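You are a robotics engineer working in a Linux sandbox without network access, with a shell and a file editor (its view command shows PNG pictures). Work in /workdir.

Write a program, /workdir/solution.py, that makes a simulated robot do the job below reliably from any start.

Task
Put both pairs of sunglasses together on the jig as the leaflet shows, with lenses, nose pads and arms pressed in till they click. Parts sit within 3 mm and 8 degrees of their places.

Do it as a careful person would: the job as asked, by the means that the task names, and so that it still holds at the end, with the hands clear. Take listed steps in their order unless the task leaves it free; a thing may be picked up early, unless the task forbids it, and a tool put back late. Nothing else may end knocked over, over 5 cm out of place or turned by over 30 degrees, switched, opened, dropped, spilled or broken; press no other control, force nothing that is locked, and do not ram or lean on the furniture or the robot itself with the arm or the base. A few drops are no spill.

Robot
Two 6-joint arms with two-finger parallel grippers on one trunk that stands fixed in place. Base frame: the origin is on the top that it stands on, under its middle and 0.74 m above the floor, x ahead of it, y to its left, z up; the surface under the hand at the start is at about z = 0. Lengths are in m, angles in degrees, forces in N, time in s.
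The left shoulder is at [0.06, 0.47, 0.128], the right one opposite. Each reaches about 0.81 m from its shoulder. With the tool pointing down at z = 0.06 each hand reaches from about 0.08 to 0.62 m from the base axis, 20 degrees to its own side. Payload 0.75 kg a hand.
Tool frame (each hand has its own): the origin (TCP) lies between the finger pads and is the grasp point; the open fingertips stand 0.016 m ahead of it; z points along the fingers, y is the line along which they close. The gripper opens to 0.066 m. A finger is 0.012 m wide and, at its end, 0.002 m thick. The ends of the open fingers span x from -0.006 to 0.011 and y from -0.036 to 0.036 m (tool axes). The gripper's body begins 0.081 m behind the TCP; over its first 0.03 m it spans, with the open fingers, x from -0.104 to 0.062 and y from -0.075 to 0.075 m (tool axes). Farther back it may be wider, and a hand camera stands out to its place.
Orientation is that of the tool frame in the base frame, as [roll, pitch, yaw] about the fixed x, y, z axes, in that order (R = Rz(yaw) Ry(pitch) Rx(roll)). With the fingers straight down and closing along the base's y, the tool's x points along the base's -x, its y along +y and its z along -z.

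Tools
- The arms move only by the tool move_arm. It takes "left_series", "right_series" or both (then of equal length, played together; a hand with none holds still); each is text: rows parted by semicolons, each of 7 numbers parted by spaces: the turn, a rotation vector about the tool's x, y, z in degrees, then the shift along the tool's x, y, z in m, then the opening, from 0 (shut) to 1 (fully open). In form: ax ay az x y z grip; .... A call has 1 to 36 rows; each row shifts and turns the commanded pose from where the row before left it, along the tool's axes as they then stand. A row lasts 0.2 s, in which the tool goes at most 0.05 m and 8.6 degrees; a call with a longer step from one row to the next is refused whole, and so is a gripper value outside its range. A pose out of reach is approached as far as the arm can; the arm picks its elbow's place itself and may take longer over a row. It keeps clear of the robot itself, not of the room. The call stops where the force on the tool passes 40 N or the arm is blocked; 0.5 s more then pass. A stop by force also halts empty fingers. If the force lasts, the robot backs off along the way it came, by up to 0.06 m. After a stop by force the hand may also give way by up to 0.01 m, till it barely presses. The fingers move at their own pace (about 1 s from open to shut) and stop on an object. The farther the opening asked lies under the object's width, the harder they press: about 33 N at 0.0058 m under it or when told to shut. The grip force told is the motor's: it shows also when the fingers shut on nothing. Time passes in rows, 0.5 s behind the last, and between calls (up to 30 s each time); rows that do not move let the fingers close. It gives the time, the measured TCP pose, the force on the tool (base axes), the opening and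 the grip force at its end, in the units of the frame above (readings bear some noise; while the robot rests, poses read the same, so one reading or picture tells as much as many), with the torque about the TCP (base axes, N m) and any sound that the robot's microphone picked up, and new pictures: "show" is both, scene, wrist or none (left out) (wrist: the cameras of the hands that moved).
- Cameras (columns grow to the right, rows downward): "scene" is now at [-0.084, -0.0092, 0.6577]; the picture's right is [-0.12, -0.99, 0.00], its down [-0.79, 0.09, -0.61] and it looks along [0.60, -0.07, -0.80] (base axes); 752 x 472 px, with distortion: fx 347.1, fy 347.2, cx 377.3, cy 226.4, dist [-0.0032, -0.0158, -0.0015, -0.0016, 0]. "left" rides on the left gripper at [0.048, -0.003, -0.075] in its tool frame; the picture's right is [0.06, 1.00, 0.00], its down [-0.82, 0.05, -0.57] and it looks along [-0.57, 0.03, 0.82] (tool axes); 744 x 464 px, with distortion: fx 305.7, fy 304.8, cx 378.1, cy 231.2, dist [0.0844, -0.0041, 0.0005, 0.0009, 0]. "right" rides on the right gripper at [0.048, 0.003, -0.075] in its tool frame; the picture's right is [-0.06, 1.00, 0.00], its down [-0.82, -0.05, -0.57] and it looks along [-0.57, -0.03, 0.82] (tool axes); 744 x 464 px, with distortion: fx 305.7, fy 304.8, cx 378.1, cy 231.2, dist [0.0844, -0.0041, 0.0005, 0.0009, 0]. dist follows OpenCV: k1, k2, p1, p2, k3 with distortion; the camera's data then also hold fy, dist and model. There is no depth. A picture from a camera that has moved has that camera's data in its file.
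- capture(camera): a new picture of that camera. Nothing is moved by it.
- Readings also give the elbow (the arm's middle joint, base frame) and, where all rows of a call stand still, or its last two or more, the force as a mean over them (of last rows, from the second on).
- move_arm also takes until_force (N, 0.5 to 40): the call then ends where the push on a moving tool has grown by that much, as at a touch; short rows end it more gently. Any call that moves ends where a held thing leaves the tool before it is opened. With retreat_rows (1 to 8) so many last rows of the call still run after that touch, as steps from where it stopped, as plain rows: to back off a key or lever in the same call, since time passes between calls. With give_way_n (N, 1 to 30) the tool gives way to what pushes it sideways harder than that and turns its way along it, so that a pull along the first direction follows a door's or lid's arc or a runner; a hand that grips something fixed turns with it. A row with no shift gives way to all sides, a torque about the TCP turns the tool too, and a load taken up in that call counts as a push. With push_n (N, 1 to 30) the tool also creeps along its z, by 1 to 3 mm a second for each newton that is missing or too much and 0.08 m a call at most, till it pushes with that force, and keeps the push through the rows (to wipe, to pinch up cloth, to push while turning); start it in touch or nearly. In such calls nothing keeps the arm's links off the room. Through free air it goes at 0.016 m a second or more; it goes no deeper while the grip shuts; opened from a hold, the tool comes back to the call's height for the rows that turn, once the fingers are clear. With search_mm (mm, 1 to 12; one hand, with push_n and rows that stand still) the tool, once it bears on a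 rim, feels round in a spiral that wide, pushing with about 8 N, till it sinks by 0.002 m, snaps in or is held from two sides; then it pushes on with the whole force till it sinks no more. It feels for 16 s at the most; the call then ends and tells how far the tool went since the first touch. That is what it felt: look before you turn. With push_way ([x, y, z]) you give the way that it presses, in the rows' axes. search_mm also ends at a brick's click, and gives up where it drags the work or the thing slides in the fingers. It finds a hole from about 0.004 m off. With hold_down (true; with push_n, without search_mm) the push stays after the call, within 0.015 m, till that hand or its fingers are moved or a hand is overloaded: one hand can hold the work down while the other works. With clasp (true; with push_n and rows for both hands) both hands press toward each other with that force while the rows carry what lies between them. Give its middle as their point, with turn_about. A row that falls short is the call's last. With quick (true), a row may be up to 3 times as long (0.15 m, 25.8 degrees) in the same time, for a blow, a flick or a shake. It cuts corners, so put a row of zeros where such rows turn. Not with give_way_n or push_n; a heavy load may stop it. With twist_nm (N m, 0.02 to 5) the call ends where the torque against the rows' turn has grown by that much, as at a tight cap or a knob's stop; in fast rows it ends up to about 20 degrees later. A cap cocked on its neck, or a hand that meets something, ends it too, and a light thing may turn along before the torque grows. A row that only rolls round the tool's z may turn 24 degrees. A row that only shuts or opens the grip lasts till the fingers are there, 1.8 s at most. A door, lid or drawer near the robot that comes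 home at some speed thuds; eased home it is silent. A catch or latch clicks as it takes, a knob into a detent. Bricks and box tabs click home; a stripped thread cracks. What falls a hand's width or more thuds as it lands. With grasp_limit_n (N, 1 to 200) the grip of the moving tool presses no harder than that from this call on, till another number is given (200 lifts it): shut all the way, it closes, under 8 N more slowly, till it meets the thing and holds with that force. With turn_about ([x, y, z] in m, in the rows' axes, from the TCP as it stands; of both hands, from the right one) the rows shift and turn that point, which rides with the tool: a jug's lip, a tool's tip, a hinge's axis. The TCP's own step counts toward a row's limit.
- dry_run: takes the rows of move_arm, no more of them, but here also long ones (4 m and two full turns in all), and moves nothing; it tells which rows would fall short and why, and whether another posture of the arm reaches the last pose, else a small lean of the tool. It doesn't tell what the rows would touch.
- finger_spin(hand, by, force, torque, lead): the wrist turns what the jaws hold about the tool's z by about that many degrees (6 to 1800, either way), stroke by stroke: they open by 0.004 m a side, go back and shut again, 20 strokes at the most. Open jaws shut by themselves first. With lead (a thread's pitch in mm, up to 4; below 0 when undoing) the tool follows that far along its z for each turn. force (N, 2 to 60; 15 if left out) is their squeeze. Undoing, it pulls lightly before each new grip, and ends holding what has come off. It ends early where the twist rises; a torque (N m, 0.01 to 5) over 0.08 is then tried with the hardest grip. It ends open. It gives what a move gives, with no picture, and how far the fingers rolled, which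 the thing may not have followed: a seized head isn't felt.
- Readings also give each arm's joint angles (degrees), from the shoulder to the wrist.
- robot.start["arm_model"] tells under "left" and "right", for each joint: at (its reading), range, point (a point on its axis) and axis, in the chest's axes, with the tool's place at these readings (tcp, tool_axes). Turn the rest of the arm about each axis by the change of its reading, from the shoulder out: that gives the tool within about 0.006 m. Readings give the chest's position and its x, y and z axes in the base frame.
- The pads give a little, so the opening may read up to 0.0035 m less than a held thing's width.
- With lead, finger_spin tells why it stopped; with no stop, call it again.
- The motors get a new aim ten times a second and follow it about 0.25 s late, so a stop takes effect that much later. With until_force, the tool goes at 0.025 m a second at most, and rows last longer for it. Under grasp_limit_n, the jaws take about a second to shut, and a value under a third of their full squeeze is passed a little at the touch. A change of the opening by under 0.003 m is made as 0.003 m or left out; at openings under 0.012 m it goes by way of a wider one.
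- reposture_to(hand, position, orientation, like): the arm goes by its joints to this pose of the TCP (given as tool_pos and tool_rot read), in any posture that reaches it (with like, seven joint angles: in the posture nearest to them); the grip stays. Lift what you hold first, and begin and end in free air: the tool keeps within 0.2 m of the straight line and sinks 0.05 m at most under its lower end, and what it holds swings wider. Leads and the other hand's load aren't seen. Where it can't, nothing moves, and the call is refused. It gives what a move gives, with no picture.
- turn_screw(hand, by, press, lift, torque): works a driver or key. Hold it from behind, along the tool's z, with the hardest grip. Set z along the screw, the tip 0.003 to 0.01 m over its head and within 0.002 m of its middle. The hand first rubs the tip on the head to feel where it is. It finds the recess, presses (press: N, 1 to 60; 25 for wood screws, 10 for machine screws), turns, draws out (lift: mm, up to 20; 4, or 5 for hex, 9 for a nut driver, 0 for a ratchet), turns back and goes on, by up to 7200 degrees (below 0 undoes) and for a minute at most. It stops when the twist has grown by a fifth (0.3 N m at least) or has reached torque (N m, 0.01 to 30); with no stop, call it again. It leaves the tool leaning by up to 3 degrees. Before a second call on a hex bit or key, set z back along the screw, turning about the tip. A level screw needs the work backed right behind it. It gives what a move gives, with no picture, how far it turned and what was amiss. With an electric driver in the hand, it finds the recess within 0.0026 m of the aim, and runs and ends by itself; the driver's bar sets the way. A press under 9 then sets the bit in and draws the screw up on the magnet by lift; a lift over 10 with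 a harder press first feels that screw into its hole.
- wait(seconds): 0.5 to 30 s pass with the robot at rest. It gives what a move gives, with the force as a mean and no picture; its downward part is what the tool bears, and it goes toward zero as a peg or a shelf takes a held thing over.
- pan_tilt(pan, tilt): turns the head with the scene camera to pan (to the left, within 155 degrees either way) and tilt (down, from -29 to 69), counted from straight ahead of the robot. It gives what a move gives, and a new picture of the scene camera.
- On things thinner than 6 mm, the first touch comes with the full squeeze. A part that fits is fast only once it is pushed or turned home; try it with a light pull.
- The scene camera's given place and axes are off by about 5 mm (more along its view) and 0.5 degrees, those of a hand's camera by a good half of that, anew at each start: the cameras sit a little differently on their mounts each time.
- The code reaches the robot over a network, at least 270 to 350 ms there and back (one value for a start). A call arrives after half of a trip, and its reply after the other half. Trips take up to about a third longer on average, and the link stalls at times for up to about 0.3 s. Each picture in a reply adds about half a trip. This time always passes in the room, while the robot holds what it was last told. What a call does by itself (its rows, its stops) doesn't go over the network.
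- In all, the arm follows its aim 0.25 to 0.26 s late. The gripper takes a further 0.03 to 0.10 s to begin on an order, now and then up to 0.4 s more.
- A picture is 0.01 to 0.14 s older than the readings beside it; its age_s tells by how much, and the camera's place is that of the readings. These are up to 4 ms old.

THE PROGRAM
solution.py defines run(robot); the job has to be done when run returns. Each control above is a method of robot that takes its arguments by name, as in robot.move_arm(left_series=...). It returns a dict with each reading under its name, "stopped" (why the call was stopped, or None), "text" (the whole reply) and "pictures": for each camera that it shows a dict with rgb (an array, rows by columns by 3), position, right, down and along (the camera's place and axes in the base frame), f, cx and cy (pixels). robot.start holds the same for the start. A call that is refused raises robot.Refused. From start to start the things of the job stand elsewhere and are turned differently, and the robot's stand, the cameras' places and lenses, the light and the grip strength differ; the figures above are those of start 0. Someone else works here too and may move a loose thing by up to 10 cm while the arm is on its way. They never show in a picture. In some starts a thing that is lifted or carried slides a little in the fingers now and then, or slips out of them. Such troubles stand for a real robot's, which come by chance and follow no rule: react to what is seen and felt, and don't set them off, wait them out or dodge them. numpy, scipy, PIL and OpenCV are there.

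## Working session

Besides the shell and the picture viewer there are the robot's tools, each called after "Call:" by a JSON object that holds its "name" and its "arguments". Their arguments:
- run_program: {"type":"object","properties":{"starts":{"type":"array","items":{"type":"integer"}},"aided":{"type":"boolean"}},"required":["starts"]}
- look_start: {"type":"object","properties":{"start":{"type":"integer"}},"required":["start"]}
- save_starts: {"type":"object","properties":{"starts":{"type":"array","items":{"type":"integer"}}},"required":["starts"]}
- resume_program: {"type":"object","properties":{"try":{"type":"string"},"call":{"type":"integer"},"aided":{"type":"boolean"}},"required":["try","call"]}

Start 0 reads:
time_s: 0.0
left_tool_pos: [0.3282, 0.3183, 0.2641]
left_tool_rot: [179.5, -0.6, 179.9]
left_contact_force: [-0.4, 0.4, -0.5]
left_moment: [0.0, -0.02, 0.0]
left_width: 0.066
left_grip_force: 0.1
left_joint angles: [29.6, -8.9, 0.0, 93.1, -0.1, 96.6, 29.4]
left_elbow: [0.071, 0.4642, 0.4341]
right_tool_pos: [0.2881, -0.0179, 0.215]
right_tool_rot: [-179.1, -0.5, -179.7]
right_contact_force: [0.0, 0.4, 0.4]
right_moment: [0.0, 0.0, 0.02]
right_width: 0.066
right_grip_force: 0.0
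right_joint angles: [63.2, 34.5, 0.0, 41.4, 0.1, 105.1, 62.9]
right_elbow: [0.1587, -0.2751, 0.3421]
chest position: [0.0, 0.0, 0.1281]
chest axes: [[1.0, 0.0004, 0.0], [-0.0004, 1.0, 0.0], [0.0, 0.0, 1.0]]
head pan, tilt: [-6.9, 52.7]
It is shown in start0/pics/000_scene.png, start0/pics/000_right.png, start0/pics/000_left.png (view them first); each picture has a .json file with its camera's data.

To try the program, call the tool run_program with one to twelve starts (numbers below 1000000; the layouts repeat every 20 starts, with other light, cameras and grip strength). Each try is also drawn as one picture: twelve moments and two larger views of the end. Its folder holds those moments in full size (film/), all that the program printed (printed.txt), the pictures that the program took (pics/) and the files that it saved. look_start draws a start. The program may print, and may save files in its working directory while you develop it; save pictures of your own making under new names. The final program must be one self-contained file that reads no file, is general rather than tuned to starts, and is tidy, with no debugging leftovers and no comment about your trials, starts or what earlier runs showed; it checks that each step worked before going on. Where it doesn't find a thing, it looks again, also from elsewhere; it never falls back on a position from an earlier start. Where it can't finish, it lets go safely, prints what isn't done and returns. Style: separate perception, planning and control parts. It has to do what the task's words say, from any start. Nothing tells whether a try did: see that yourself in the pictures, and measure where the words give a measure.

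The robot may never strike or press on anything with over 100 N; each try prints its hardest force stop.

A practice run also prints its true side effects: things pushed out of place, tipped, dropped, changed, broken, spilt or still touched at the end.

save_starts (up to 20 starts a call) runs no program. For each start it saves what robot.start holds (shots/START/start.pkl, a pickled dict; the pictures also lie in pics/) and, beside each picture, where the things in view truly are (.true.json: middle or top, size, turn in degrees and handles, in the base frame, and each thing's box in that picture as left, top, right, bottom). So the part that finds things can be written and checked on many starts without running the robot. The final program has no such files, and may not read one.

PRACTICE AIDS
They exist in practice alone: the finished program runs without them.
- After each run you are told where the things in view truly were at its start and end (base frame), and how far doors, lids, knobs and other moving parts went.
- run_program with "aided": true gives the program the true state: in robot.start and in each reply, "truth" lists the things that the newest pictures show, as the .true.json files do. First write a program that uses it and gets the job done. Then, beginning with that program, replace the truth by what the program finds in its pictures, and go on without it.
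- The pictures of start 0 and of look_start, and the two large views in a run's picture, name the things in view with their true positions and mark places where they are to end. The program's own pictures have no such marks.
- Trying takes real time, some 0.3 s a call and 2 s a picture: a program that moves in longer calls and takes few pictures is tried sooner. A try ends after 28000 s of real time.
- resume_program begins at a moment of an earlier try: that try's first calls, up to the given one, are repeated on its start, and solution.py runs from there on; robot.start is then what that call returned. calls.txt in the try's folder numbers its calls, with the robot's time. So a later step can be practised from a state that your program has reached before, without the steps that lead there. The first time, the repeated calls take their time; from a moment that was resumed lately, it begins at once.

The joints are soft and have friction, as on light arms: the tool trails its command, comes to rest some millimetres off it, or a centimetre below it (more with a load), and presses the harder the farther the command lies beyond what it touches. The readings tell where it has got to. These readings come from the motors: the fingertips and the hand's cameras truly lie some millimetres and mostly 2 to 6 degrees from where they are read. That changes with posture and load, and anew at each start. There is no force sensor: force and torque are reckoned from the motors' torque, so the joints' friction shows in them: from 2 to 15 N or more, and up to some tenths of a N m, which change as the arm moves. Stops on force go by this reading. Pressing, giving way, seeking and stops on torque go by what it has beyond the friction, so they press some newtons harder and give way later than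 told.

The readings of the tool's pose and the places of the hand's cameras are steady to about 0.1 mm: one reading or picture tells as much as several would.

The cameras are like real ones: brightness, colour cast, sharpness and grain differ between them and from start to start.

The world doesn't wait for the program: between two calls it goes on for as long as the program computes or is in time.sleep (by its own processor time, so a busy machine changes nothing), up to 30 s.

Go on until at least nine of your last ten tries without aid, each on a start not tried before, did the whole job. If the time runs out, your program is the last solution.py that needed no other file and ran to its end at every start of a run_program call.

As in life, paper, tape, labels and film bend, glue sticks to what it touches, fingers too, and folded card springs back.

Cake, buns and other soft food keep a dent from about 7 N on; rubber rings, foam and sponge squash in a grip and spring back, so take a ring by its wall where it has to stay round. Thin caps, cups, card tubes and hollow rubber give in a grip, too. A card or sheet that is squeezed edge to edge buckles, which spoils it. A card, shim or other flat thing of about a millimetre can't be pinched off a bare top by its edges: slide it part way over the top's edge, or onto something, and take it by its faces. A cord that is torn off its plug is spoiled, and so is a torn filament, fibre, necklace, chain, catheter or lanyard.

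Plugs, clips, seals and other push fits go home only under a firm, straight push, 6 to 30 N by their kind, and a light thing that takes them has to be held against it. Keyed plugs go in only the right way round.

```bash
cd /workdir; ls -laR . | head -50; cat start0/pics/*.json; nproc; free -g; python3 -c "import sys, numpy, scipy, cv2, PIL; print(sys.version, numpy.__version__, scipy.__version__, cv2.__version__)"
```

```text
.:
total 16
drwxr-xr-x  4 agent agent 4096 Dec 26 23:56 .
drwxr-xr-x 22 root  root  4096 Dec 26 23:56 ..
drwxr-xr-x  2 agent agent 4096 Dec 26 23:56 pics
drwxr-xr-x  3 agent agent 4096 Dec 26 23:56 start0

./pics:
total 8
drwxr-xr-x 2 agent agent 4096 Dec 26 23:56 .
drwxr-xr-x 4 agent agent 4096 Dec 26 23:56 ..

./start0:
total 12
drwxr-xr-x 3 agent agent 4096 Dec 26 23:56 .
drwxr-xr-x 4 agent agent 4096 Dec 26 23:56 ..
drwxr-xr-x 2 agent agent 4096 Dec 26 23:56 pics

./start0/pics:
total 1480
drwxr-xr-x 2 agent agent   4096 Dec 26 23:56 .
drwxr-xr-x 3 agent agent   4096 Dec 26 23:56 ..
-rw-r--r-- 1 agent agent    274 Jan  1  1970 000_left.json
-rw-r--r-- 1 agent agent 493771 Jan  1  1970 000_left.png
-rw-r--r-- 1 agent agent    278 Jan  1  1970 000_right.json
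-rw-r--r-- 1 agent agent 490386 Jan  1  1970 000_right.png
-rw-r--r-- 1 agent agent    281 Jan  1  1970 000_scene.json
-rw-r--r-- 1 agent agent 507244 Jan  1  1970 000_scene.png
{"position": [0.2812, 0.314, 0.3394], "right": [-0.0591, 0.9982, 0.0093], "down": [0.8226, 0.0433, 0.5668], "along": [0.5654, 0.0412, -0.8237], "f": 305.7, "cx": 378.1, "cy": 231.2, "fy": 304.8, "dist": [0.0844, -0.0041, 0.0005, 0.0009, 0], "model": "radial", "age_s": 0.04}{"position": [0.2407, -0.0146, 0.2903], "right": [0.0531, 0.9985, -0.0152], "down": [0.8219, -0.035, 0.5685], "along": [0.5672, -0.0426, -0.8225], "f": 305.7, "cx": 378.1, "cy": 231.2, "fy": 304.8, "dist": [0.0844, -0.0041, 0.0005, 0.0009, 0], "model": "radial", "age_s": 0.037}{"position": [-0.084, -0.0092, 0.6577], "right": [-0.1193, -0.9929, 0.0], "down": [-0.7897, 0.0949, -0.6061], "along": [0.6017, -0.0723, -0.7954], "f": 347.1, "cx": 377.3, "cy": 226.4, "fy": 347.2, "dist": [-0.0032, -0.0158, -0.0015, -0.0016, 0], "model": "radial", "age_s": 0.047}2
               total        used        free      shared  buff/cache   available
Mem:               3           0           3           0           0           3
Swap:              0           0           0
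3.13.15 (main, Aug  5 2026, 12:25:43) [GCC 15.3.0] 2.3.5 1.16.1 4.12.0
```

View /workdir/start0/pics/000_scene.png

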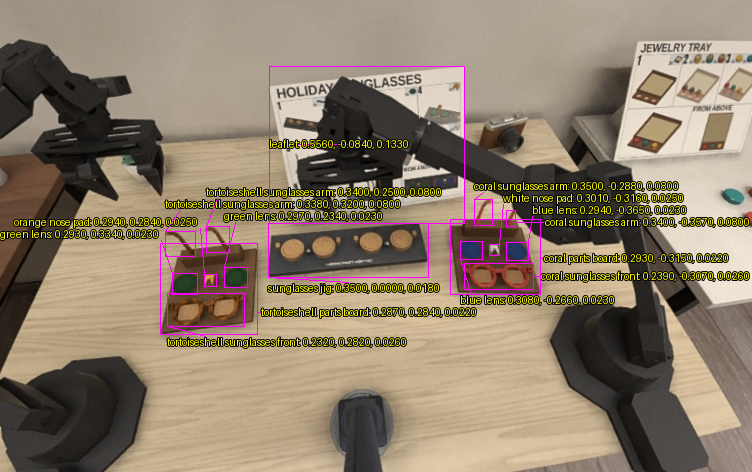

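View /workdir/start0/pics/000_right.png

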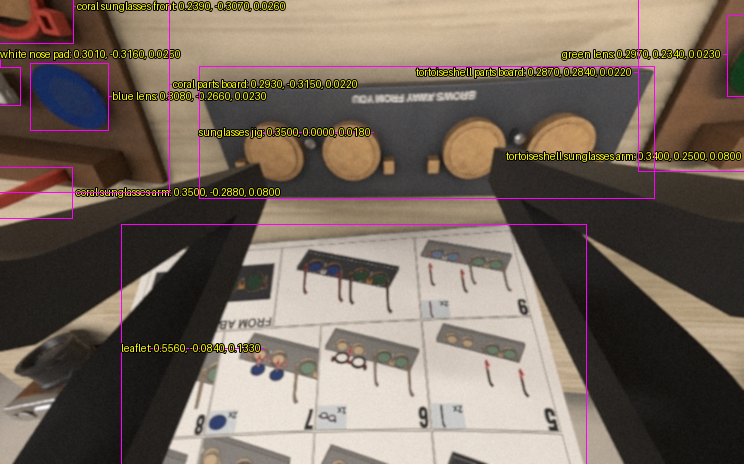

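View /workdir/start0/pics/000_left.png

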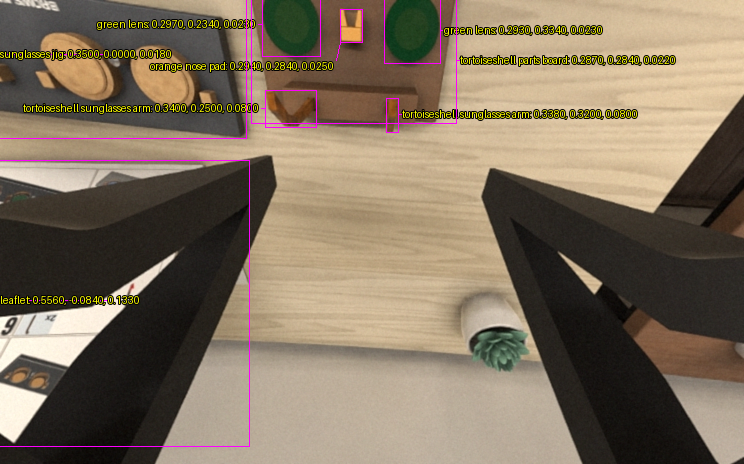

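Call:
{"name": "save_starts", "arguments": {"starts": [0,1,2,3,4,5,6,7,8,9,10,11,12,13,14,15,16,17,18,19]}}

```text
shots/0: start.pkl, pics/000_scene.true.json, pics/000_right.true.json, pics/000_left.true.json
shots/1: start.pkl, pics/000_scene.true.json, pics/000_right.true.json, pics/000_left.true.json
shots/2: start.pkl, pics/000_scene.true.json, pics/000_right.true.json, pics/000_left.true.json
shots/3: start.pkl, pics/000_scene.true.json, pics/000_right.true.json, pics/000_left.true.json
shots/4: start.pkl, pics/000_scene.true.json, pics/000_right.true.json, pics/000_left.true.json
shots/5: start.pkl, pics/000_scene.true.json, pics/000_right.true.json, pics/000_left.true.json
shots/6: start.pkl, pics/000_scene.true.json, pics/000_right.true.json, pics/000_left.true.json
shots/7: start.pkl, pics/000_scene.true.json, pics/000_right.true.json, pics/000_left.true.json
shots/8: start.pkl, pics/000_scene.true.json, pics/000_right.true.json, pics/000_left.true.json
shots/9: start.pkl, pics/000_scene.true.json, pics/000_right.true.json, pics/000_left.true.json
shots/10: start.pkl, pics/000_scene.true.json, pics/000_right.true.json, pics/000_left.true.json
shots/11: start.pkl, pics/000_scene.true.json, pics/000_right.true.json, pics/000_left.true.json
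shots/12: start.pkl, pics/000_scene.true.json, pics/000_right.true.json, pics/000_left.true.json
shots/13: start.pkl, pics/000_scene.true.json, pics/000_right.true.json, pics/000_left.true.json
shots/14: start.pkl, pics/000_scene.true.json, pics/000_right.true.json, pics/000_left.true.json
shots/15: start.pkl, pics/000_scene.true.json, pics/000_right.true.json, pics/000_left.true.json
shots/16: start.pkl, pics/000_scene.true.json, pics/000_right.true.json, pics/000_left.true.json
shots/17: start.pkl, pics/000_scene.true.json, pics/000_right.true.json, pics/000_left.true.json
shots/18: start.pkl, pics/000_scene.true.json, pics/000_right.true.json, pics/000_left.true.json
shots/19: start.pkl, pics/000_scene.true.json, pics/000_right.true.json, pics/000_left.true.json
```

Call:
{"name": "look_start", "arguments": {"start": 1}}

```text
time_s: 0.0
left_tool_pos: [0.2909, 0.4045, 0.3277]
left_tool_rot: [179.9, -0.7, -180.0]
left_contact_force: [-0.3, -0.5, 0.5]
left_moment: [0.0, -0.04, 0.02]
left_width: 0.066
left_grip_force: 0.1
left_joint angles: [15.8, -19.0, 0.0, 90.3, 0.1, 109.5, 15.8]
left_elbow: [0.0199, 0.481, 0.4311]
right_tool_pos: [0.3956, -0.4699, 0.2034]
right_tool_rot: [-179.9, -0.8, -179.8]
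right_contact_force: [-0.6, -0.8, 0.6]
right_moment: [-0.01, -0.01, 0.0]
right_width: 0.066
right_grip_force: 0.0
right_joint angles: [0.1, -3.8, 0.0, 99.2, -0.1, 85.4, -0.2]
right_elbow: [0.1, -0.47, 0.431]
chest position: [-0.0, -0.0001, 0.1279]
chest axes: [[1.0, 0.0, 0.0], [0.0, 1.0, 0.0], [0.0, 0.0, 1.0]]
head pan, tilt: [4.1, 62.1]
pictures: runs/002_start1/pics/000_scene.png, runs/002_start1/pics/000_right.png, runs/002_start1/pics/000_left.png
```

```bash
cd /workdir; cat shots/0/pics/000_scene.true.json; echo; python3 -c "
import pickle
s=pickle.load(open('shots/0/start.pkl','rb'))
for k,v in s.items():
    if k=='pictures':
        for c,p in v.items(): print(c,{a:(b if a!='rgb' else b.shape) for a,b in p.items()})
    else: print(k,repr(v))
"; ls -R shots/0 runs
```

```text
{"time_s": 0.0, "things": [{"name": "tortoiseshell sunglasses front", "centre": [0.232, 0.282, 0.026], "size": [0.141, 0.055, 0.011], "yaw": -88.0, "tilt": 0, "foot_top_z": [0.02, 0.031], "box": [167, 293, 244, 326]}, {"name": "coral sunglasses front", "centre": [0.239, -0.307, 0.026], "size": [0.141, 0.055, 0.011], "yaw": -98.0, "tilt": 0, "foot_top_z": [0.02, 0.031], "box": [464, 263, 533, 289]}, {"name": "green lens", "centre": [0.293, 0.334, 0.023], "size": [0.046, 0.046, 0.003], "yaw": -88.0, "tilt": 0, "foot_top_z": [0.022, 0.025], "box": [172, 273, 197, 294]}, {"name": "green lens", "centre": [0.297, 0.234, 0.023], "size": [0.046, 0.046, 0.003], "yaw": -88.0, "tilt": 0, "foot_top_z": [0.022, 0.025], "box": [224, 267, 247, 287]}, {"name": "orange nose pad", "centre": [0.294, 0.284, 0.025], "size": [0.017, 0.021, 0.01], "yaw": -88.0, "tilt": 0, "foot_top_z": [0.02, 0.03], "box": [204, 274, 216, 286]}, {"name": "tortoiseshell sunglasses arm", "centre": [0.338, 0.32, 0.08], "size": [0.006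, 0.033, 0.14], "yaw": -88.0, "tilt": 1, "foot_top_z": [0.009, 0.15], "box": [165, 231, 195, 256]}, {"name": "tortoiseshell sunglasses arm", "centre": [0.34, 0.25, 0.08], "size": [0.006, 0.033, 0.14], "yaw": -88.0, "tilt": 1, "foot_top_z": [0.009, 0.15], "box": [206, 226, 229, 252]}, {"name": "blue lens", "centre": [0.308, -0.266, 0.023], "size": [0.046, 0.046, 0.003], "yaw": -98.0, "tilt": 0, "foot_top_z": [0.022, 0.025], "box": [460, 241, 482, 259]}, {"name": "blue lens", "centre": [0.294, -0.365, 0.023], "size": [0.046, 0.046, 0.003], "yaw": -98.0, "tilt": 0, "foot_top_z": [0.022, 0.025], "box": [506, 242, 528, 260]}, {"name": "white nose pad", "centre": [0.301, -0.316, 0.025], "size": [0.017, 0.021, 0.01], "yaw": -98.0, "tilt": 0, "foot_top_z": [0.02, 0.03], "box": [489, 244, 499, 255]}, {"name": "coral sunglasses arm", "centre": [0.35, -0.288, 0.08], "size": [0.006, 0.033, 0.14], "yaw": -98.0, "tilt": 1, "foot_top_z": [0.009, 0.15], "box": [474, 199, 492, 225]}, {"name": "coral sunglasses arm", "centre": [0.34, -0.357, 0.08], "size": [0.006, 0.033, 0.14], "yaw": -98.0, "tilt": 1, "foot_top_z": [0.009, 0.15], "box": [506, 210, 515, 226]}, {"name": "sunglasses jig", "centre": [0.35, 0.0, 0.018], "size": [0.34, 0.1, 0.035], "yaw": -90.0, "tilt": 0, "foot_top_z": [0.0, 0.035], "box": [268, 223, 428, 277]}, {"name": "tortoiseshell parts board", "centre": [0.287, 0.284, 0.022], "size": [0.17, 0.17, 0.044], "yaw": -88.0, "tilt": 0, "foot_top_z": [0.0, 0.044], "box": [160, 243, 257, 334]}, {"name": "leaflet", "centre": [0.556, -0.084, 0.133], "size": [0.42, 0.193, 0.265], "yaw": -85.0, "tilt": 0, "foot_top_z": [0.0, 0.265], "box": [269, 66, 464, 223]}, {"name": "coral parts board", "centre": [0.293, -0.315, 0.022], "size": [0.17, 0.17, 0.044], "yaw": -98.0, "tilt": 0, "foot_top_z":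 [0.0, 0.044], "box": [450, 219, 540, 294]}]}
stopped None
text 'time_s: 0.0\nleft_tool_pos: [0.3282, 0.3183, 0.2641]\nleft_tool_rot: [179.5, -0.6, 179.9]\nleft_contact_force: [-0.4, 0.4, -0.5]\nleft_moment: [0.0, -0.02, 0.0]\nleft_width: 0.066\nleft_grip_force: 0.1\nleft_joint angles: [29.6, -8.9, 0.0, 93.1, -0.1, 96.6, 29.4]\nleft_elbow: [0.071, 0.4642, 0.4341]\nright_tool_pos: [0.2881, -0.0179, 0.215]\nright_tool_rot: [-179.1, -0.5, -179.7]\nright_contact_force: [0.0, 0.4, 0.4]\nright_moment: [0.0, 0.0, 0.02]\nright_width: 0.066\nright_grip_force: 0.0\nright_joint angles: [63.2, 34.5, 0.0, 41.4, 0.1, 105.1, 62.9]\nright_elbow: [0.1587, -0.2751, 0.3421]\nchest position: [0.0, 0.0, 0.1281]\nchest axes: [[1.0, 0.0004, 0.0], [-0.0004, 1.0, 0.0], [0.0, 0.0, 1.0]]\nhead pan, tilt: [-6.9, 52.7]'
time_s 0.0
left_tool_pos [0.3282, 0.3183, 0.2641]
left_tool_rot [179.5, -0.6, 179.9]
left_contact_force [-0.4, 0.4, -0.5]
left_moment [0.0, -0.02, 0.0]
left_width 0.066
left_grip_force 0.1
left_joint angles [29.6, -8.9, 0.0, 93.1, -0.1, 96.6, 29.4]
left_elbow [0.071, 0.4642, 0.4341]
right_tool_pos [0.2881, -0.0179, 0.215]
right_tool_rot [-179.1, -0.5, -179.7]
right_contact_force [0.0, 0.4, 0.4]
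right_moment [0.0, 0.0, 0.02]
right_width 0.066
right_grip_force 0.0
right_joint angles [63.2, 34.5, 0.0, 41.4, 0.1, 105.1, 62.9]
right_elbow [0.1587, -0.2751, 0.3421]
chest position [0.0, 0.0, 0.1281]
chest axes [[1.0, 0.0004, 0.0], [-0.0004, 1.0, 0.0], [0.0, 0.0, 1.0]]
head pan, tilt [-6.9, 52.7]
scene {'position': array([-0.084 , -0.0092,  0.6577]), 'right': array([-0.1193, -0.9929,  0.    ]), 'down': array([-0.7897,  0.0949, -0.6061]), 'along': array([ 0.6017, -0.0723, -0.7954]), 'f': 347.1, 'cx': 377.3, 'cy': 226.4, 'fy': 347.2, 'dist': array([-0.0032, -0.0158, -0.0015, -0.0016,  0.    ]), 'model': 'radial', 'age_s': 0.047, 'rgb': (472, 752, 3)}
right {'position': array([ 0.2407, -0.0146,  0.2903]), 'right': array([ 0.0531,  0.9985, -0.0152]), 'down': array([ 0.8219, -0.035 ,  0.5685]), 'along': array([ 0.5672, -0.0426, -0.8225]), 'f': 305.7, 'cx': 378.1, 'cy': 231.2, 'fy': 304.8, 'dist': array([ 0.0844, -0.0041,  0.0005,  0.0009,  0.    ]), 'model': 'radial', 'age_s': 0.037, 'rgb': (464, 744, 3)}
left {'position': array([0.2812, 0.314 , 0.3394]), 'right': array([-0.0591,  0.9982,  0.0093]), 'down': array([0.8226, 0.0433, 0.5668]), 'along': array([ 0.5654,  0.0412, -0.8237]), 'f': 305.7, 'cx': 378.1, 'cy': 231.2, 'fy': 304.8, 'dist': array([ 0.0844, -0.0041,  0.0005,  0.0009,  0.    ]), 'model': 'radial', 'age_s': 0.04, 'rgb': (464, 744, 3)}
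arm_model {'left': {'at': [29.57, -8.9, 0.0, 93.14, -0.08, 96.57, 29.4], 'range': [[-175.0, 175.0], [-104.0, 70.0], [0.0, 0.0], [2.0, 178.0], [-175.0, 175.0], [-105.0, 126.0], [-175.0, 175.0]], 'point': [[0.06, 0.47, -0.048], [0.06, 0.47, 0.0], [0.06, 0.47, 0.0], [0.0708, 0.4639, 0.3056], [0.2439, 0.3657, 0.3257], [0.3304, 0.3166, 0.3358], [0.3292, 0.3174, 0.231]], 'axis': [[0.0, 0.0, -1.0], [0.4935, 0.8697, 0.0], [0.0, 0.0, 0.0], [0.4935, 0.8697, 0.0], [-0.8653, 0.491, -0.1005], [0.4934, 0.8698, 0.0014], [0.0114, -0.0081, 0.9999]], 'slides': [False, False, False, False, False, False, False], 'tcp': [0.3282, 0.3182, 0.1361], 'tool_axes': [[-0.9999, 0.002, 0.0106], [0.0021, 1.0, 0.0081], [-0.0106, 0.0081, -0.9999]]}, 'right': {'at': [63.19, 34.48, 0.0, 41.44, 0.09, 105.13, 62.86], 'range': [[-175.0, 175.0], [-104.0, 70.0], [0.0, 0.0], [2.0, 178.0], [-175.0, 175.0], [-105.0, 126.0], [-175.0, 175.0]], 'point': [[0.06, -0.47, -0.048], [0.06, -0.47, 0.0], [0.06, -0.47, 0.0], [0.1587, -0.2746, 0.2136], [0.2463, -0.1015, 0.2623], [0.29, -0.0149, 0.2866], [0.289, -0.0165, 0.1819]], 'axis': [[0.0, 0.0, 1.0], [-0.8925, 0.4511, 0.0], [0.0, 0.0, 0.0], [-0.8925, 0.4511, 0.0], [0.4375, 0.8657, 0.2433], [-0.8927, 0.4507, 0.0016], [-0.0097, -0.0156, -0.9998]], 'slides': [False, False, False, False, False, False, False], 'tcp': [0.2881, -0.018, 0.0869], 'tool_axes': [[-0.9999, -0.0053, 0.009], [-0.0054, 0.9999, -0.0156], [-0.0089, -0.0156, -0.9998]]}}
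runs:
002_start1

runs/002_start1:
pics

runs/002_start1/pics:
000_left.json
000_left.png
000_right.json
000_right.png
000_scene.json
000_scene.png

shots/0:
pics
start.pkl

shots/0/pics:
000_left.json
000_left.png
000_left.true.json
000_right.json
000_right.png
000_right.true.json
000_scene.json
000_scene.png
000_scene.true.json
```

View /workdir/runs/002_start1/pics/000_scene.png

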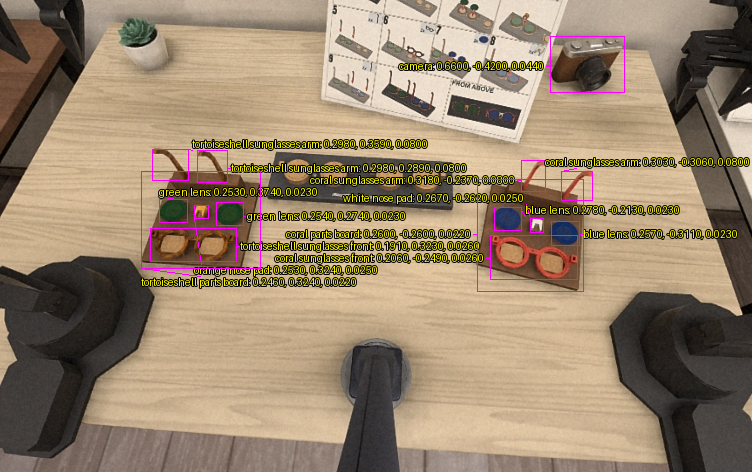

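```bash
cd /workdir; cat > tab.py <<'E'
import json,pickle
for i in range(20):
    th={}
    for c in ['scene','left','right']:
        for t in json.load(open(f'shots/{i}/pics/000_{c}.true.json'))['things']:
            th[(t['name'],tuple(t['centre']))]=t
    s=pickle.load(open(f'shots/{i}/start.pkl','rb'))
    print('---',i, 'L',s['left_tool_pos'],s['left_tool_rot'],'R',s['right_tool_pos'],s['right_tool_rot'],s['head pan, tilt'], s['chest position'])
    for (n,c),t in sorted(th.items()):
        if 'board' in n or 'jig' in n or 'leaf' in n or 'front' in n or not any(w in n for w in ['lens','pad','arm']): print('   ',n,c,t['size'],t['yaw'])
E
python3 tab.py
python3 - <<'E'
import cv2,numpy as np
for k in range(0,20,4):
    ims=[cv2.imread(f'/workdir/shots/{i}/pics/000_scene.png') for i in range(k,k+4)]
    cv2.imwrite(f'/workdir/pics/m{k}.png',np.vstack([np.hstack(ims[:2]),np.hstack(ims[2:])]))
E
```

```text
--- 0 L [0.3282, 0.3183, 0.2641] [179.5, -0.6, 179.9] R [0.2881, -0.0179, 0.215] [-179.1, -0.5, -179.7] [-6.9, 52.7] [0.0, 0.0, 0.1281]
    coral parts board (0.293, -0.315, 0.022) [0.17, 0.17, 0.044] -98.0
    coral sunglasses front (0.239, -0.307, 0.026) [0.141, 0.055, 0.011] -98.0
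    leaflet (0.556, -0.084, 0.133) [0.42, 0.193, 0.265] -85.0
    sunglasses jig (0.35, 0.0, 0.018) [0.34, 0.1, 0.035] -90.0
    tortoiseshell parts board (0.287, 0.284, 0.022) [0.17, 0.17, 0.044] -88.0
    tortoiseshell sunglasses front (0.232, 0.282, 0.026) [0.141, 0.055, 0.011] -88.0
--- 1 L [0.2909, 0.4045, 0.3277] [179.9, -0.7, -180.0] R [0.3956, -0.4699, 0.2034] [-179.9, -0.8, -179.8] [4.1, 62.1] [-0.0, -0.0001, 0.1279]
    camera (0.66, -0.42, 0.044) [0.128, 0.078, 0.088] -75.0
    coral parts board (0.26, -0.26, 0.022) [0.17, 0.17, 0.044] -102.0
    coral sunglasses front (0.206, -0.249, 0.026) [0.141, 0.055, 0.011] -102.0
    tortoiseshell parts board (0.246, 0.324, 0.022) [0.17, 0.17, 0.044] -90.0
    tortoiseshell sunglasses front (0.191, 0.323, 0.026) [0.141, 0.055, 0.011] -90.0
--- 2 L [0.2924, 0.1991, 0.2823] [179.4, -0.4, 179.8] R [0.3498, -0.046, 0.2152] [-179.2, -0.6, -179.8] [4.6, 54.7] [-0.0001, 0.0001, 0.1279]
    coral parts board (0.299, -0.314, 0.022) [0.17, 0.17, 0.044] -97.0
    coral sunglasses front (0.244, -0.307, 0.026) [0.141, 0.055, 0.011] -97.0
    leaflet (0.559, 0.036, 0.133) [0.42, 0.193, 0.265] -90.0
    sunglasses jig (0.35, 0.0, 0.018) [0.34, 0.1, 0.035] -90.0
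    tortoiseshell parts board (0.332, 0.297, 0.022) [0.17, 0.17, 0.044] -93.0
    tortoiseshell sunglasses front (0.277, 0.3, 0.026) [0.141, 0.055, 0.011] -93.0
--- 3 L [0.3149, 0.2756, 0.3181] [179.4, -0.6, -180.0] R [0.289, 0.0034, 0.2151] [-179.3, -0.4, -179.6] [-0.9, 49.3] [0.0001, -0.0, 0.1279]
    coral parts board (0.242, -0.324, 0.022) [0.17, 0.17, 0.044] -60.0
    coral sunglasses front (0.194, -0.351, 0.026) [0.141, 0.055, 0.011] -60.0
    leaflet (0.571, -0.027, 0.133) [0.42, 0.193, 0.265] -98.0
    sunglasses jig (0.35, 0.0, 0.018) [0.34, 0.1, 0.035] -90.0
    tortoiseshell parts board (0.314, 0.343, 0.022) [0.17, 0.17, 0.044] -66.0
    tortoiseshell sunglasses front (0.264, 0.32, 0.026) [0.141, 0.055, 0.011] -66.0
--- 4 L [0.3281, 0.1296, 0.2611] [179.3, -0.6, 179.8] R [0.3304, -0.1224, 0.2161] [-179.3, -0.5, -179.7] [-4.9, 54.6] [0.0001, -0.0, 0.128]
    coral parts board (0.313, -0.423, 0.022) [0.17, 0.17, 0.044] -86.0
    coral sunglasses front (0.258, -0.427, 0.026) [0.141, 0.055, 0.011] -86.0
    leaflet (0.469, -0.03, 0.133) [0.42, 0.193, 0.265] -78.0
    sunglasses jig (0.2, -0.1, 0.018) [0.34, 0.1, 0.035] -90.0
    tortoiseshell parts board (0.159, 0.226, 0.022) [0.17, 0.17, 0.044] -89.0
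    tortoiseshell sunglasses front (0.104, 0.225, 0.026) [0.141, 0.055, 0.011] -89.0
--- 5 L [0.299, 0.1887, 0.2502] [179.4, -0.5, 179.8] R [0.3489, -0.0518, 0.2153] [-179.2, -0.6, -179.8] [-5.1, 62.4] [0.0001, 0.0001, 0.1281]
    coral parts board (0.264, -0.352, 0.022) [0.17, 0.17, 0.044] -99.0
    coral sunglasses front (0.21, -0.344, 0.026) [0.141, 0.055, 0.011] -99.0
    leaflet (0.596, -0.147, 0.133) [0.42, 0.193, 0.265] -93.0
    sunglasses jig (0.35, -0.05, 0.018) [0.34, 0.1, 0.035] -90.0
    tortoiseshell parts board (0.363, 0.271, 0.022) [0.17, 0.17, 0.044] -72.0
    tortoiseshell sunglasses front (0.311, 0.253, 0.026) [0.141, 0.055, 0.011] -72.0
--- 6 L [0.4084, 0.2591, 0.2167] [179.5, -0.4, 179.9] R [0.3263, -0.1356, 0.2596] [-179.4, -0.5, -179.8] [-18.1, 54.9] [0.0002, -0.0, 0.128]
    coral sunglasses front (0.321, -0.46, 0.026) [0.141, 0.055, 0.011] -66.0
    leaflet (0.635, 0.019, 0.133) [0.42, 0.193, 0.265] -84.0
    succulent (0.65, 0.4, 0.053) [0.084, 0.084, 0.105] -75.0
    sunglasses jig (0.35, -0.1, 0.018) [0.34, 0.1, 0.035] -90.0
    tortoiseshell parts board (0.365, 0.249, 0.022) [0.17, 0.17, 0.044] -98.0
    tortoiseshell sunglasses front (0.31, 0.257, 0.026) [0.141, 0.055, 0.011] -98.0
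--- 7 L [0.2784, 0.3131, 0.329] [179.6, -0.4, -180.0] R [0.2892, 0.001, 0.2153] [-179.2, -0.4, -179.8] [9.8, 54.8] [-0.0, 0.0001, 0.1281]
    coral parts board (0.272, -0.296, 0.022) [0.17, 0.17, 0.044] -73.0
    coral sunglasses front (0.22, -0.312, 0.026) [0.141, 0.055, 0.011] -73.0
    leaflet (0.633, 0.084, 0.133) [0.42, 0.193, 0.265] -91.0
    sunglasses jig (0.35, 0.0, 0.018) [0.34, 0.1, 0.035] -90.0
    tortoiseshell parts board (0.229, 0.302, 0.022) [0.17, 0.17, 0.044] -72.0
    tortoiseshell sunglasses front (0.177, 0.285, 0.026) [0.141, 0.055, 0.011] -72.0
--- 8 L [0.3736, 0.1852, 0.2161] [179.3, -0.7, 179.8] R [0.3368, -0.102, 0.2156] [-179.3, -0.7, -179.6] [-2.0, 63.2] [-0.0, 0.0001, 0.1279]
    coral parts board (0.263, -0.416, 0.022) [0.17, 0.17, 0.044] -97.0
    coral sunglasses front (0.208, -0.409, 0.026) [0.141, 0.055, 0.011] -97.0
    leaflet (0.543, -0.132, 0.133) [0.42, 0.193, 0.265] -91.0
    sunglasses jig (0.35, -0.1, 0.018) [0.34, 0.1, 0.035] -90.0
    tortoiseshell parts board (0.384, 0.245, 0.022) [0.17, 0.17, 0.044] -52.0
    tortoiseshell sunglasses front (0.34, 0.211, 0.026) [0.141, 0.055, 0.011] -52.0
--- 9 L [0.331, 0.1207, 0.2158] [179.2, -0.6, 179.7] R [0.3215, -0.1441, 0.2167] [-179.4, -0.5, -179.7] [-13.6, 54.5] [0.0, -0.0001, 0.128]
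    coral parts board (0.322, -0.412, 0.022) [0.17, 0.17, 0.044] -70.0
    coral sunglasses front (0.27, -0.431, 0.026) [0.141, 0.055, 0.011] -70.0
    leaflet (0.588, -0.098, 0.133) [0.42, 0.193, 0.265] -96.0
    sunglasses jig (0.3, -0.1, 0.018) [0.34, 0.1, 0.035] -90.0
    tortoiseshell parts board (0.187, 0.19, 0.022) [0.17, 0.17, 0.044] -88.0
    tortoiseshell sunglasses front (0.132, 0.188, 0.026) [0.141, 0.055, 0.011] -88.0
--- 10 L [0.3995, 0.3778, 0.2634] [179.7, -0.8, -180.0] R [0.2879, -0.0211, 0.2153] [-179.2, -0.4, -179.8] [0.2, 46.7] [0.0, -0.0, 0.1278]
    coral parts board (0.285, -0.329, 0.022) [0.17, 0.17, 0.044] -72.0
    coral sunglasses front (0.232, -0.345, 0.026) [0.141, 0.055, 0.011] -72.0
    succulent (0.65, 0.5, 0.053) [0.084, 0.084, 0.105] -75.0
    sunglasses jig (0.35, 0.0, 0.018) [0.34, 0.1, 0.035] -90.0
    tortoiseshell parts board (0.388, 0.306, 0.022) [0.17, 0.17, 0.044] -101.0
    tortoiseshell sunglasses front (0.334, 0.317, 0.026) [0.141, 0.055, 0.011] -101.0
--- 11 L [0.3689, 0.4614, 0.2817] [180.0, -0.7, 180.0] R [0.3956, -0.4705, 0.2036] [-179.8, -0.8, -179.9] [17.0, 65.2] [-0.0001, -0.0003, 0.128]
    camera (0.66, -0.37, 0.044) [0.128, 0.078, 0.088] -75.0
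    coral parts board (0.227, -0.219, 0.022) [0.17, 0.17, 0.044] -79.0
    coral sunglasses front (0.173, -0.23, 0.026) [0.141, 0.055, 0.011] -79.0
    succulent (0.65, 0.6, 0.053) [0.084, 0.084, 0.105] -75.0
    tortoiseshell parts board (0.357, 0.417, 0.022) [0.17, 0.17, 0.044] -122.0
    tortoiseshell sunglasses front (0.31, 0.445, 0.026) [0.141, 0.055, 0.011] -122.0
--- 12 L [0.2996, 0.1872, 0.2528] [179.3, -0.6, 179.9] R [0.3412, -0.0901, 0.2542] [-179.2, -0.6, -179.7] [-4.2, 62.0] [0.0, 0.0001, 0.1279]
    coral sunglasses front (0.23, -0.448, 0.026) [0.141, 0.055, 0.011] -65.0
    leaflet (0.548, -0.035, 0.133) [0.42, 0.193, 0.265] -88.0
    succulent (0.55, 0.4, 0.053) [0.084, 0.084, 0.105] -75.0
    sunglasses jig (0.25, -0.1, 0.018) [0.34, 0.1, 0.035] -90.0
    tortoiseshell parts board (0.25, 0.24, 0.022) [0.17, 0.17, 0.044] -67.0
    tortoiseshell sunglasses front (0.199, 0.218, 0.026) [0.141, 0.055, 0.011] -67.0
--- 13 L [0.43, 0.3153, 0.2165] [179.7, -0.8, 179.9] R [0.3518, -0.0323, 0.2146] [-179.2, -0.6, -179.8] [-2.2, 60.7] [0.0001, -0.0001, 0.128]
    coral parts board (0.267, -0.339, 0.022) [0.17, 0.17, 0.044] -107.0
    coral sunglasses front (0.214, -0.323, 0.026) [0.141, 0.055, 0.011] -107.0
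    leaflet (0.604, 0.047, 0.133) [0.42, 0.193, 0.265] -73.0
    succulent (0.65, 0.5, 0.053) [0.084, 0.084, 0.105] -75.0
    sunglasses jig (0.35, 0.0, 0.018) [0.34, 0.1, 0.035] -90.0
    tortoiseshell parts board (0.314, 0.313, 0.022) [0.17, 0.17, 0.044] -115.0
    tortoiseshell sunglasses front (0.264, 0.336, 0.026) [0.141, 0.055, 0.011] -115.0
--- 14 L [0.3274, 0.129, 0.2161] [179.4, -0.6, 179.7] R [0.332, -0.1174, 0.2158] [-179.2, -0.6, -179.8] [-8.7, 57.8] [0.0, -0.0001, 0.128]
    coral parts board (0.259, -0.437, 0.022) [0.17, 0.17, 0.044] -98.0
    coral sunglasses front (0.205, -0.429, 0.026) [0.141, 0.055, 0.011] -98.0
    leaflet (0.569, -0.207, 0.133) [0.42, 0.193, 0.265] -92.0
    sunglasses jig (0.35, -0.1, 0.018) [0.34, 0.1, 0.035] -90.0
    tortoiseshell parts board (0.275, 0.203, 0.022) [0.17, 0.17, 0.044] -87.0
    tortoiseshell sunglasses front (0.22, 0.2, 0.026) [0.141, 0.055, 0.011] -87.0
--- 15 L [0.3219, 0.2672, 0.2587] [179.4, -0.6, -180.0] R [0.347, -0.0631, 0.2144] [-179.1, -0.6, -179.8] [-13.7, 62.0] [0.0001, -0.0001, 0.1278]
    coral parts board (0.255, -0.357, 0.022) [0.17, 0.17, 0.044] -78.0
    coral sunglasses front (0.202, -0.368, 0.026) [0.141, 0.055, 0.011] -78.0
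    leaflet (0.588, 0.009, 0.133) [0.42, 0.193, 0.265] -91.0
    sunglasses jig (0.3, -0.05, 0.018) [0.34, 0.1, 0.035] -90.0
    tortoiseshell parts board (0.199, 0.263, 0.022) [0.17, 0.17, 0.044] -80.0
    tortoiseshell sunglasses front (0.144, 0.253, 0.026) [0.141, 0.055, 0.011] -80.0
--- 16 L [0.323, 0.3165, 0.3162] [179.6, -0.6, 179.9] R [0.2881, -0.0154, 0.2154] [-179.2, -0.4, -179.7] [-8.2, 58.7] [0.0001, 0.0, 0.128]
    coral parts board (0.218, -0.252, 0.022) [0.17, 0.17, 0.044] -80.0
    coral sunglasses front (0.164, -0.261, 0.026) [0.141, 0.055, 0.011] -80.0
    leaflet (0.586, -0.043, 0.133) [0.42, 0.193, 0.265] -82.0
    sunglasses jig (0.3, 0.05, 0.018) [0.34, 0.1, 0.035] -90.0
    tortoiseshell parts board (0.36, 0.326, 0.022) [0.17, 0.17, 0.044] -90.0
    tortoiseshell sunglasses front (0.305, 0.325, 0.026) [0.141, 0.055, 0.011] -90.0
--- 17 L [0.37, 0.3512, 0.2779] [179.6, -0.7, 179.9] R [0.3954, -0.4703, 0.2037] [-179.9, -0.8, -179.8] [-9.5, 52.8] [0.0, 0.0, 0.128]
    camera (0.61, -0.47, 0.044) [0.128, 0.078, 0.088] -75.0
    coral parts board (0.296, -0.3, 0.022) [0.17, 0.17, 0.044] -105.0
    coral sunglasses front (0.243, -0.286, 0.026) [0.141, 0.055, 0.011] -105.0
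    succulent (0.6, 0.5, 0.053) [0.084, 0.084, 0.105] -75.0
    tortoiseshell parts board (0.268, 0.312, 0.022) [0.17, 0.17, 0.044] -85.0
    tortoiseshell sunglasses front (0.213, 0.308, 0.026) [0.141, 0.055, 0.011] -85.0
--- 18 L [0.373, 0.1855, 0.2164] [179.5, -0.7, 179.8] R [0.3268, -0.1313, 0.2659] [-179.3, -0.6, -179.7] [-14.5, 55.1] [-0.0001, 0.0001, 0.128]
    coral parts board (0.311, -0.395, 0.022) [0.17, 0.17, 0.044] -70.0
    coral sunglasses front (0.259, -0.413, 0.026) [0.141, 0.055, 0.011] -70.0
    leaflet (0.606, -0.028, 0.133) [0.42, 0.193, 0.265] -84.0
    sunglasses jig (0.35, -0.05, 0.018) [0.34, 0.1, 0.035] -90.0
    tortoiseshell parts board (0.357, 0.244, 0.022) [0.17, 0.17, 0.044] -86.0
    tortoiseshell sunglasses front (0.303, 0.24, 0.026) [0.141, 0.055, 0.011] -86.0
--- 19 L [0.3603, 0.3266, 0.2886] [179.8, -0.7, 179.8] R [0.3487, -0.0541, 0.2151] [-179.2, -0.6, -179.8] [-5.4, 57.9] [0.0003, -0.0, 0.1278]
    coral sunglasses front (0.277, -0.401, 0.026) [0.141, 0.055, 0.011] -65.0
    leaflet (0.569, 0.038, 0.133) [0.42, 0.193, 0.265] -97.0
    succulent (0.6, 0.45, 0.053) [0.084, 0.084, 0.105] -75.0
    sunglasses jig (0.3, -0.05, 0.018) [0.34, 0.1, 0.035] -90.0
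    tortoiseshell parts board (0.273, 0.297, 0.022) [0.17, 0.17, 0.044] -62.0
    tortoiseshell sunglasses front (0.225, 0.271, 0.026) [0.141, 0.055, 0.011] -62.0
```

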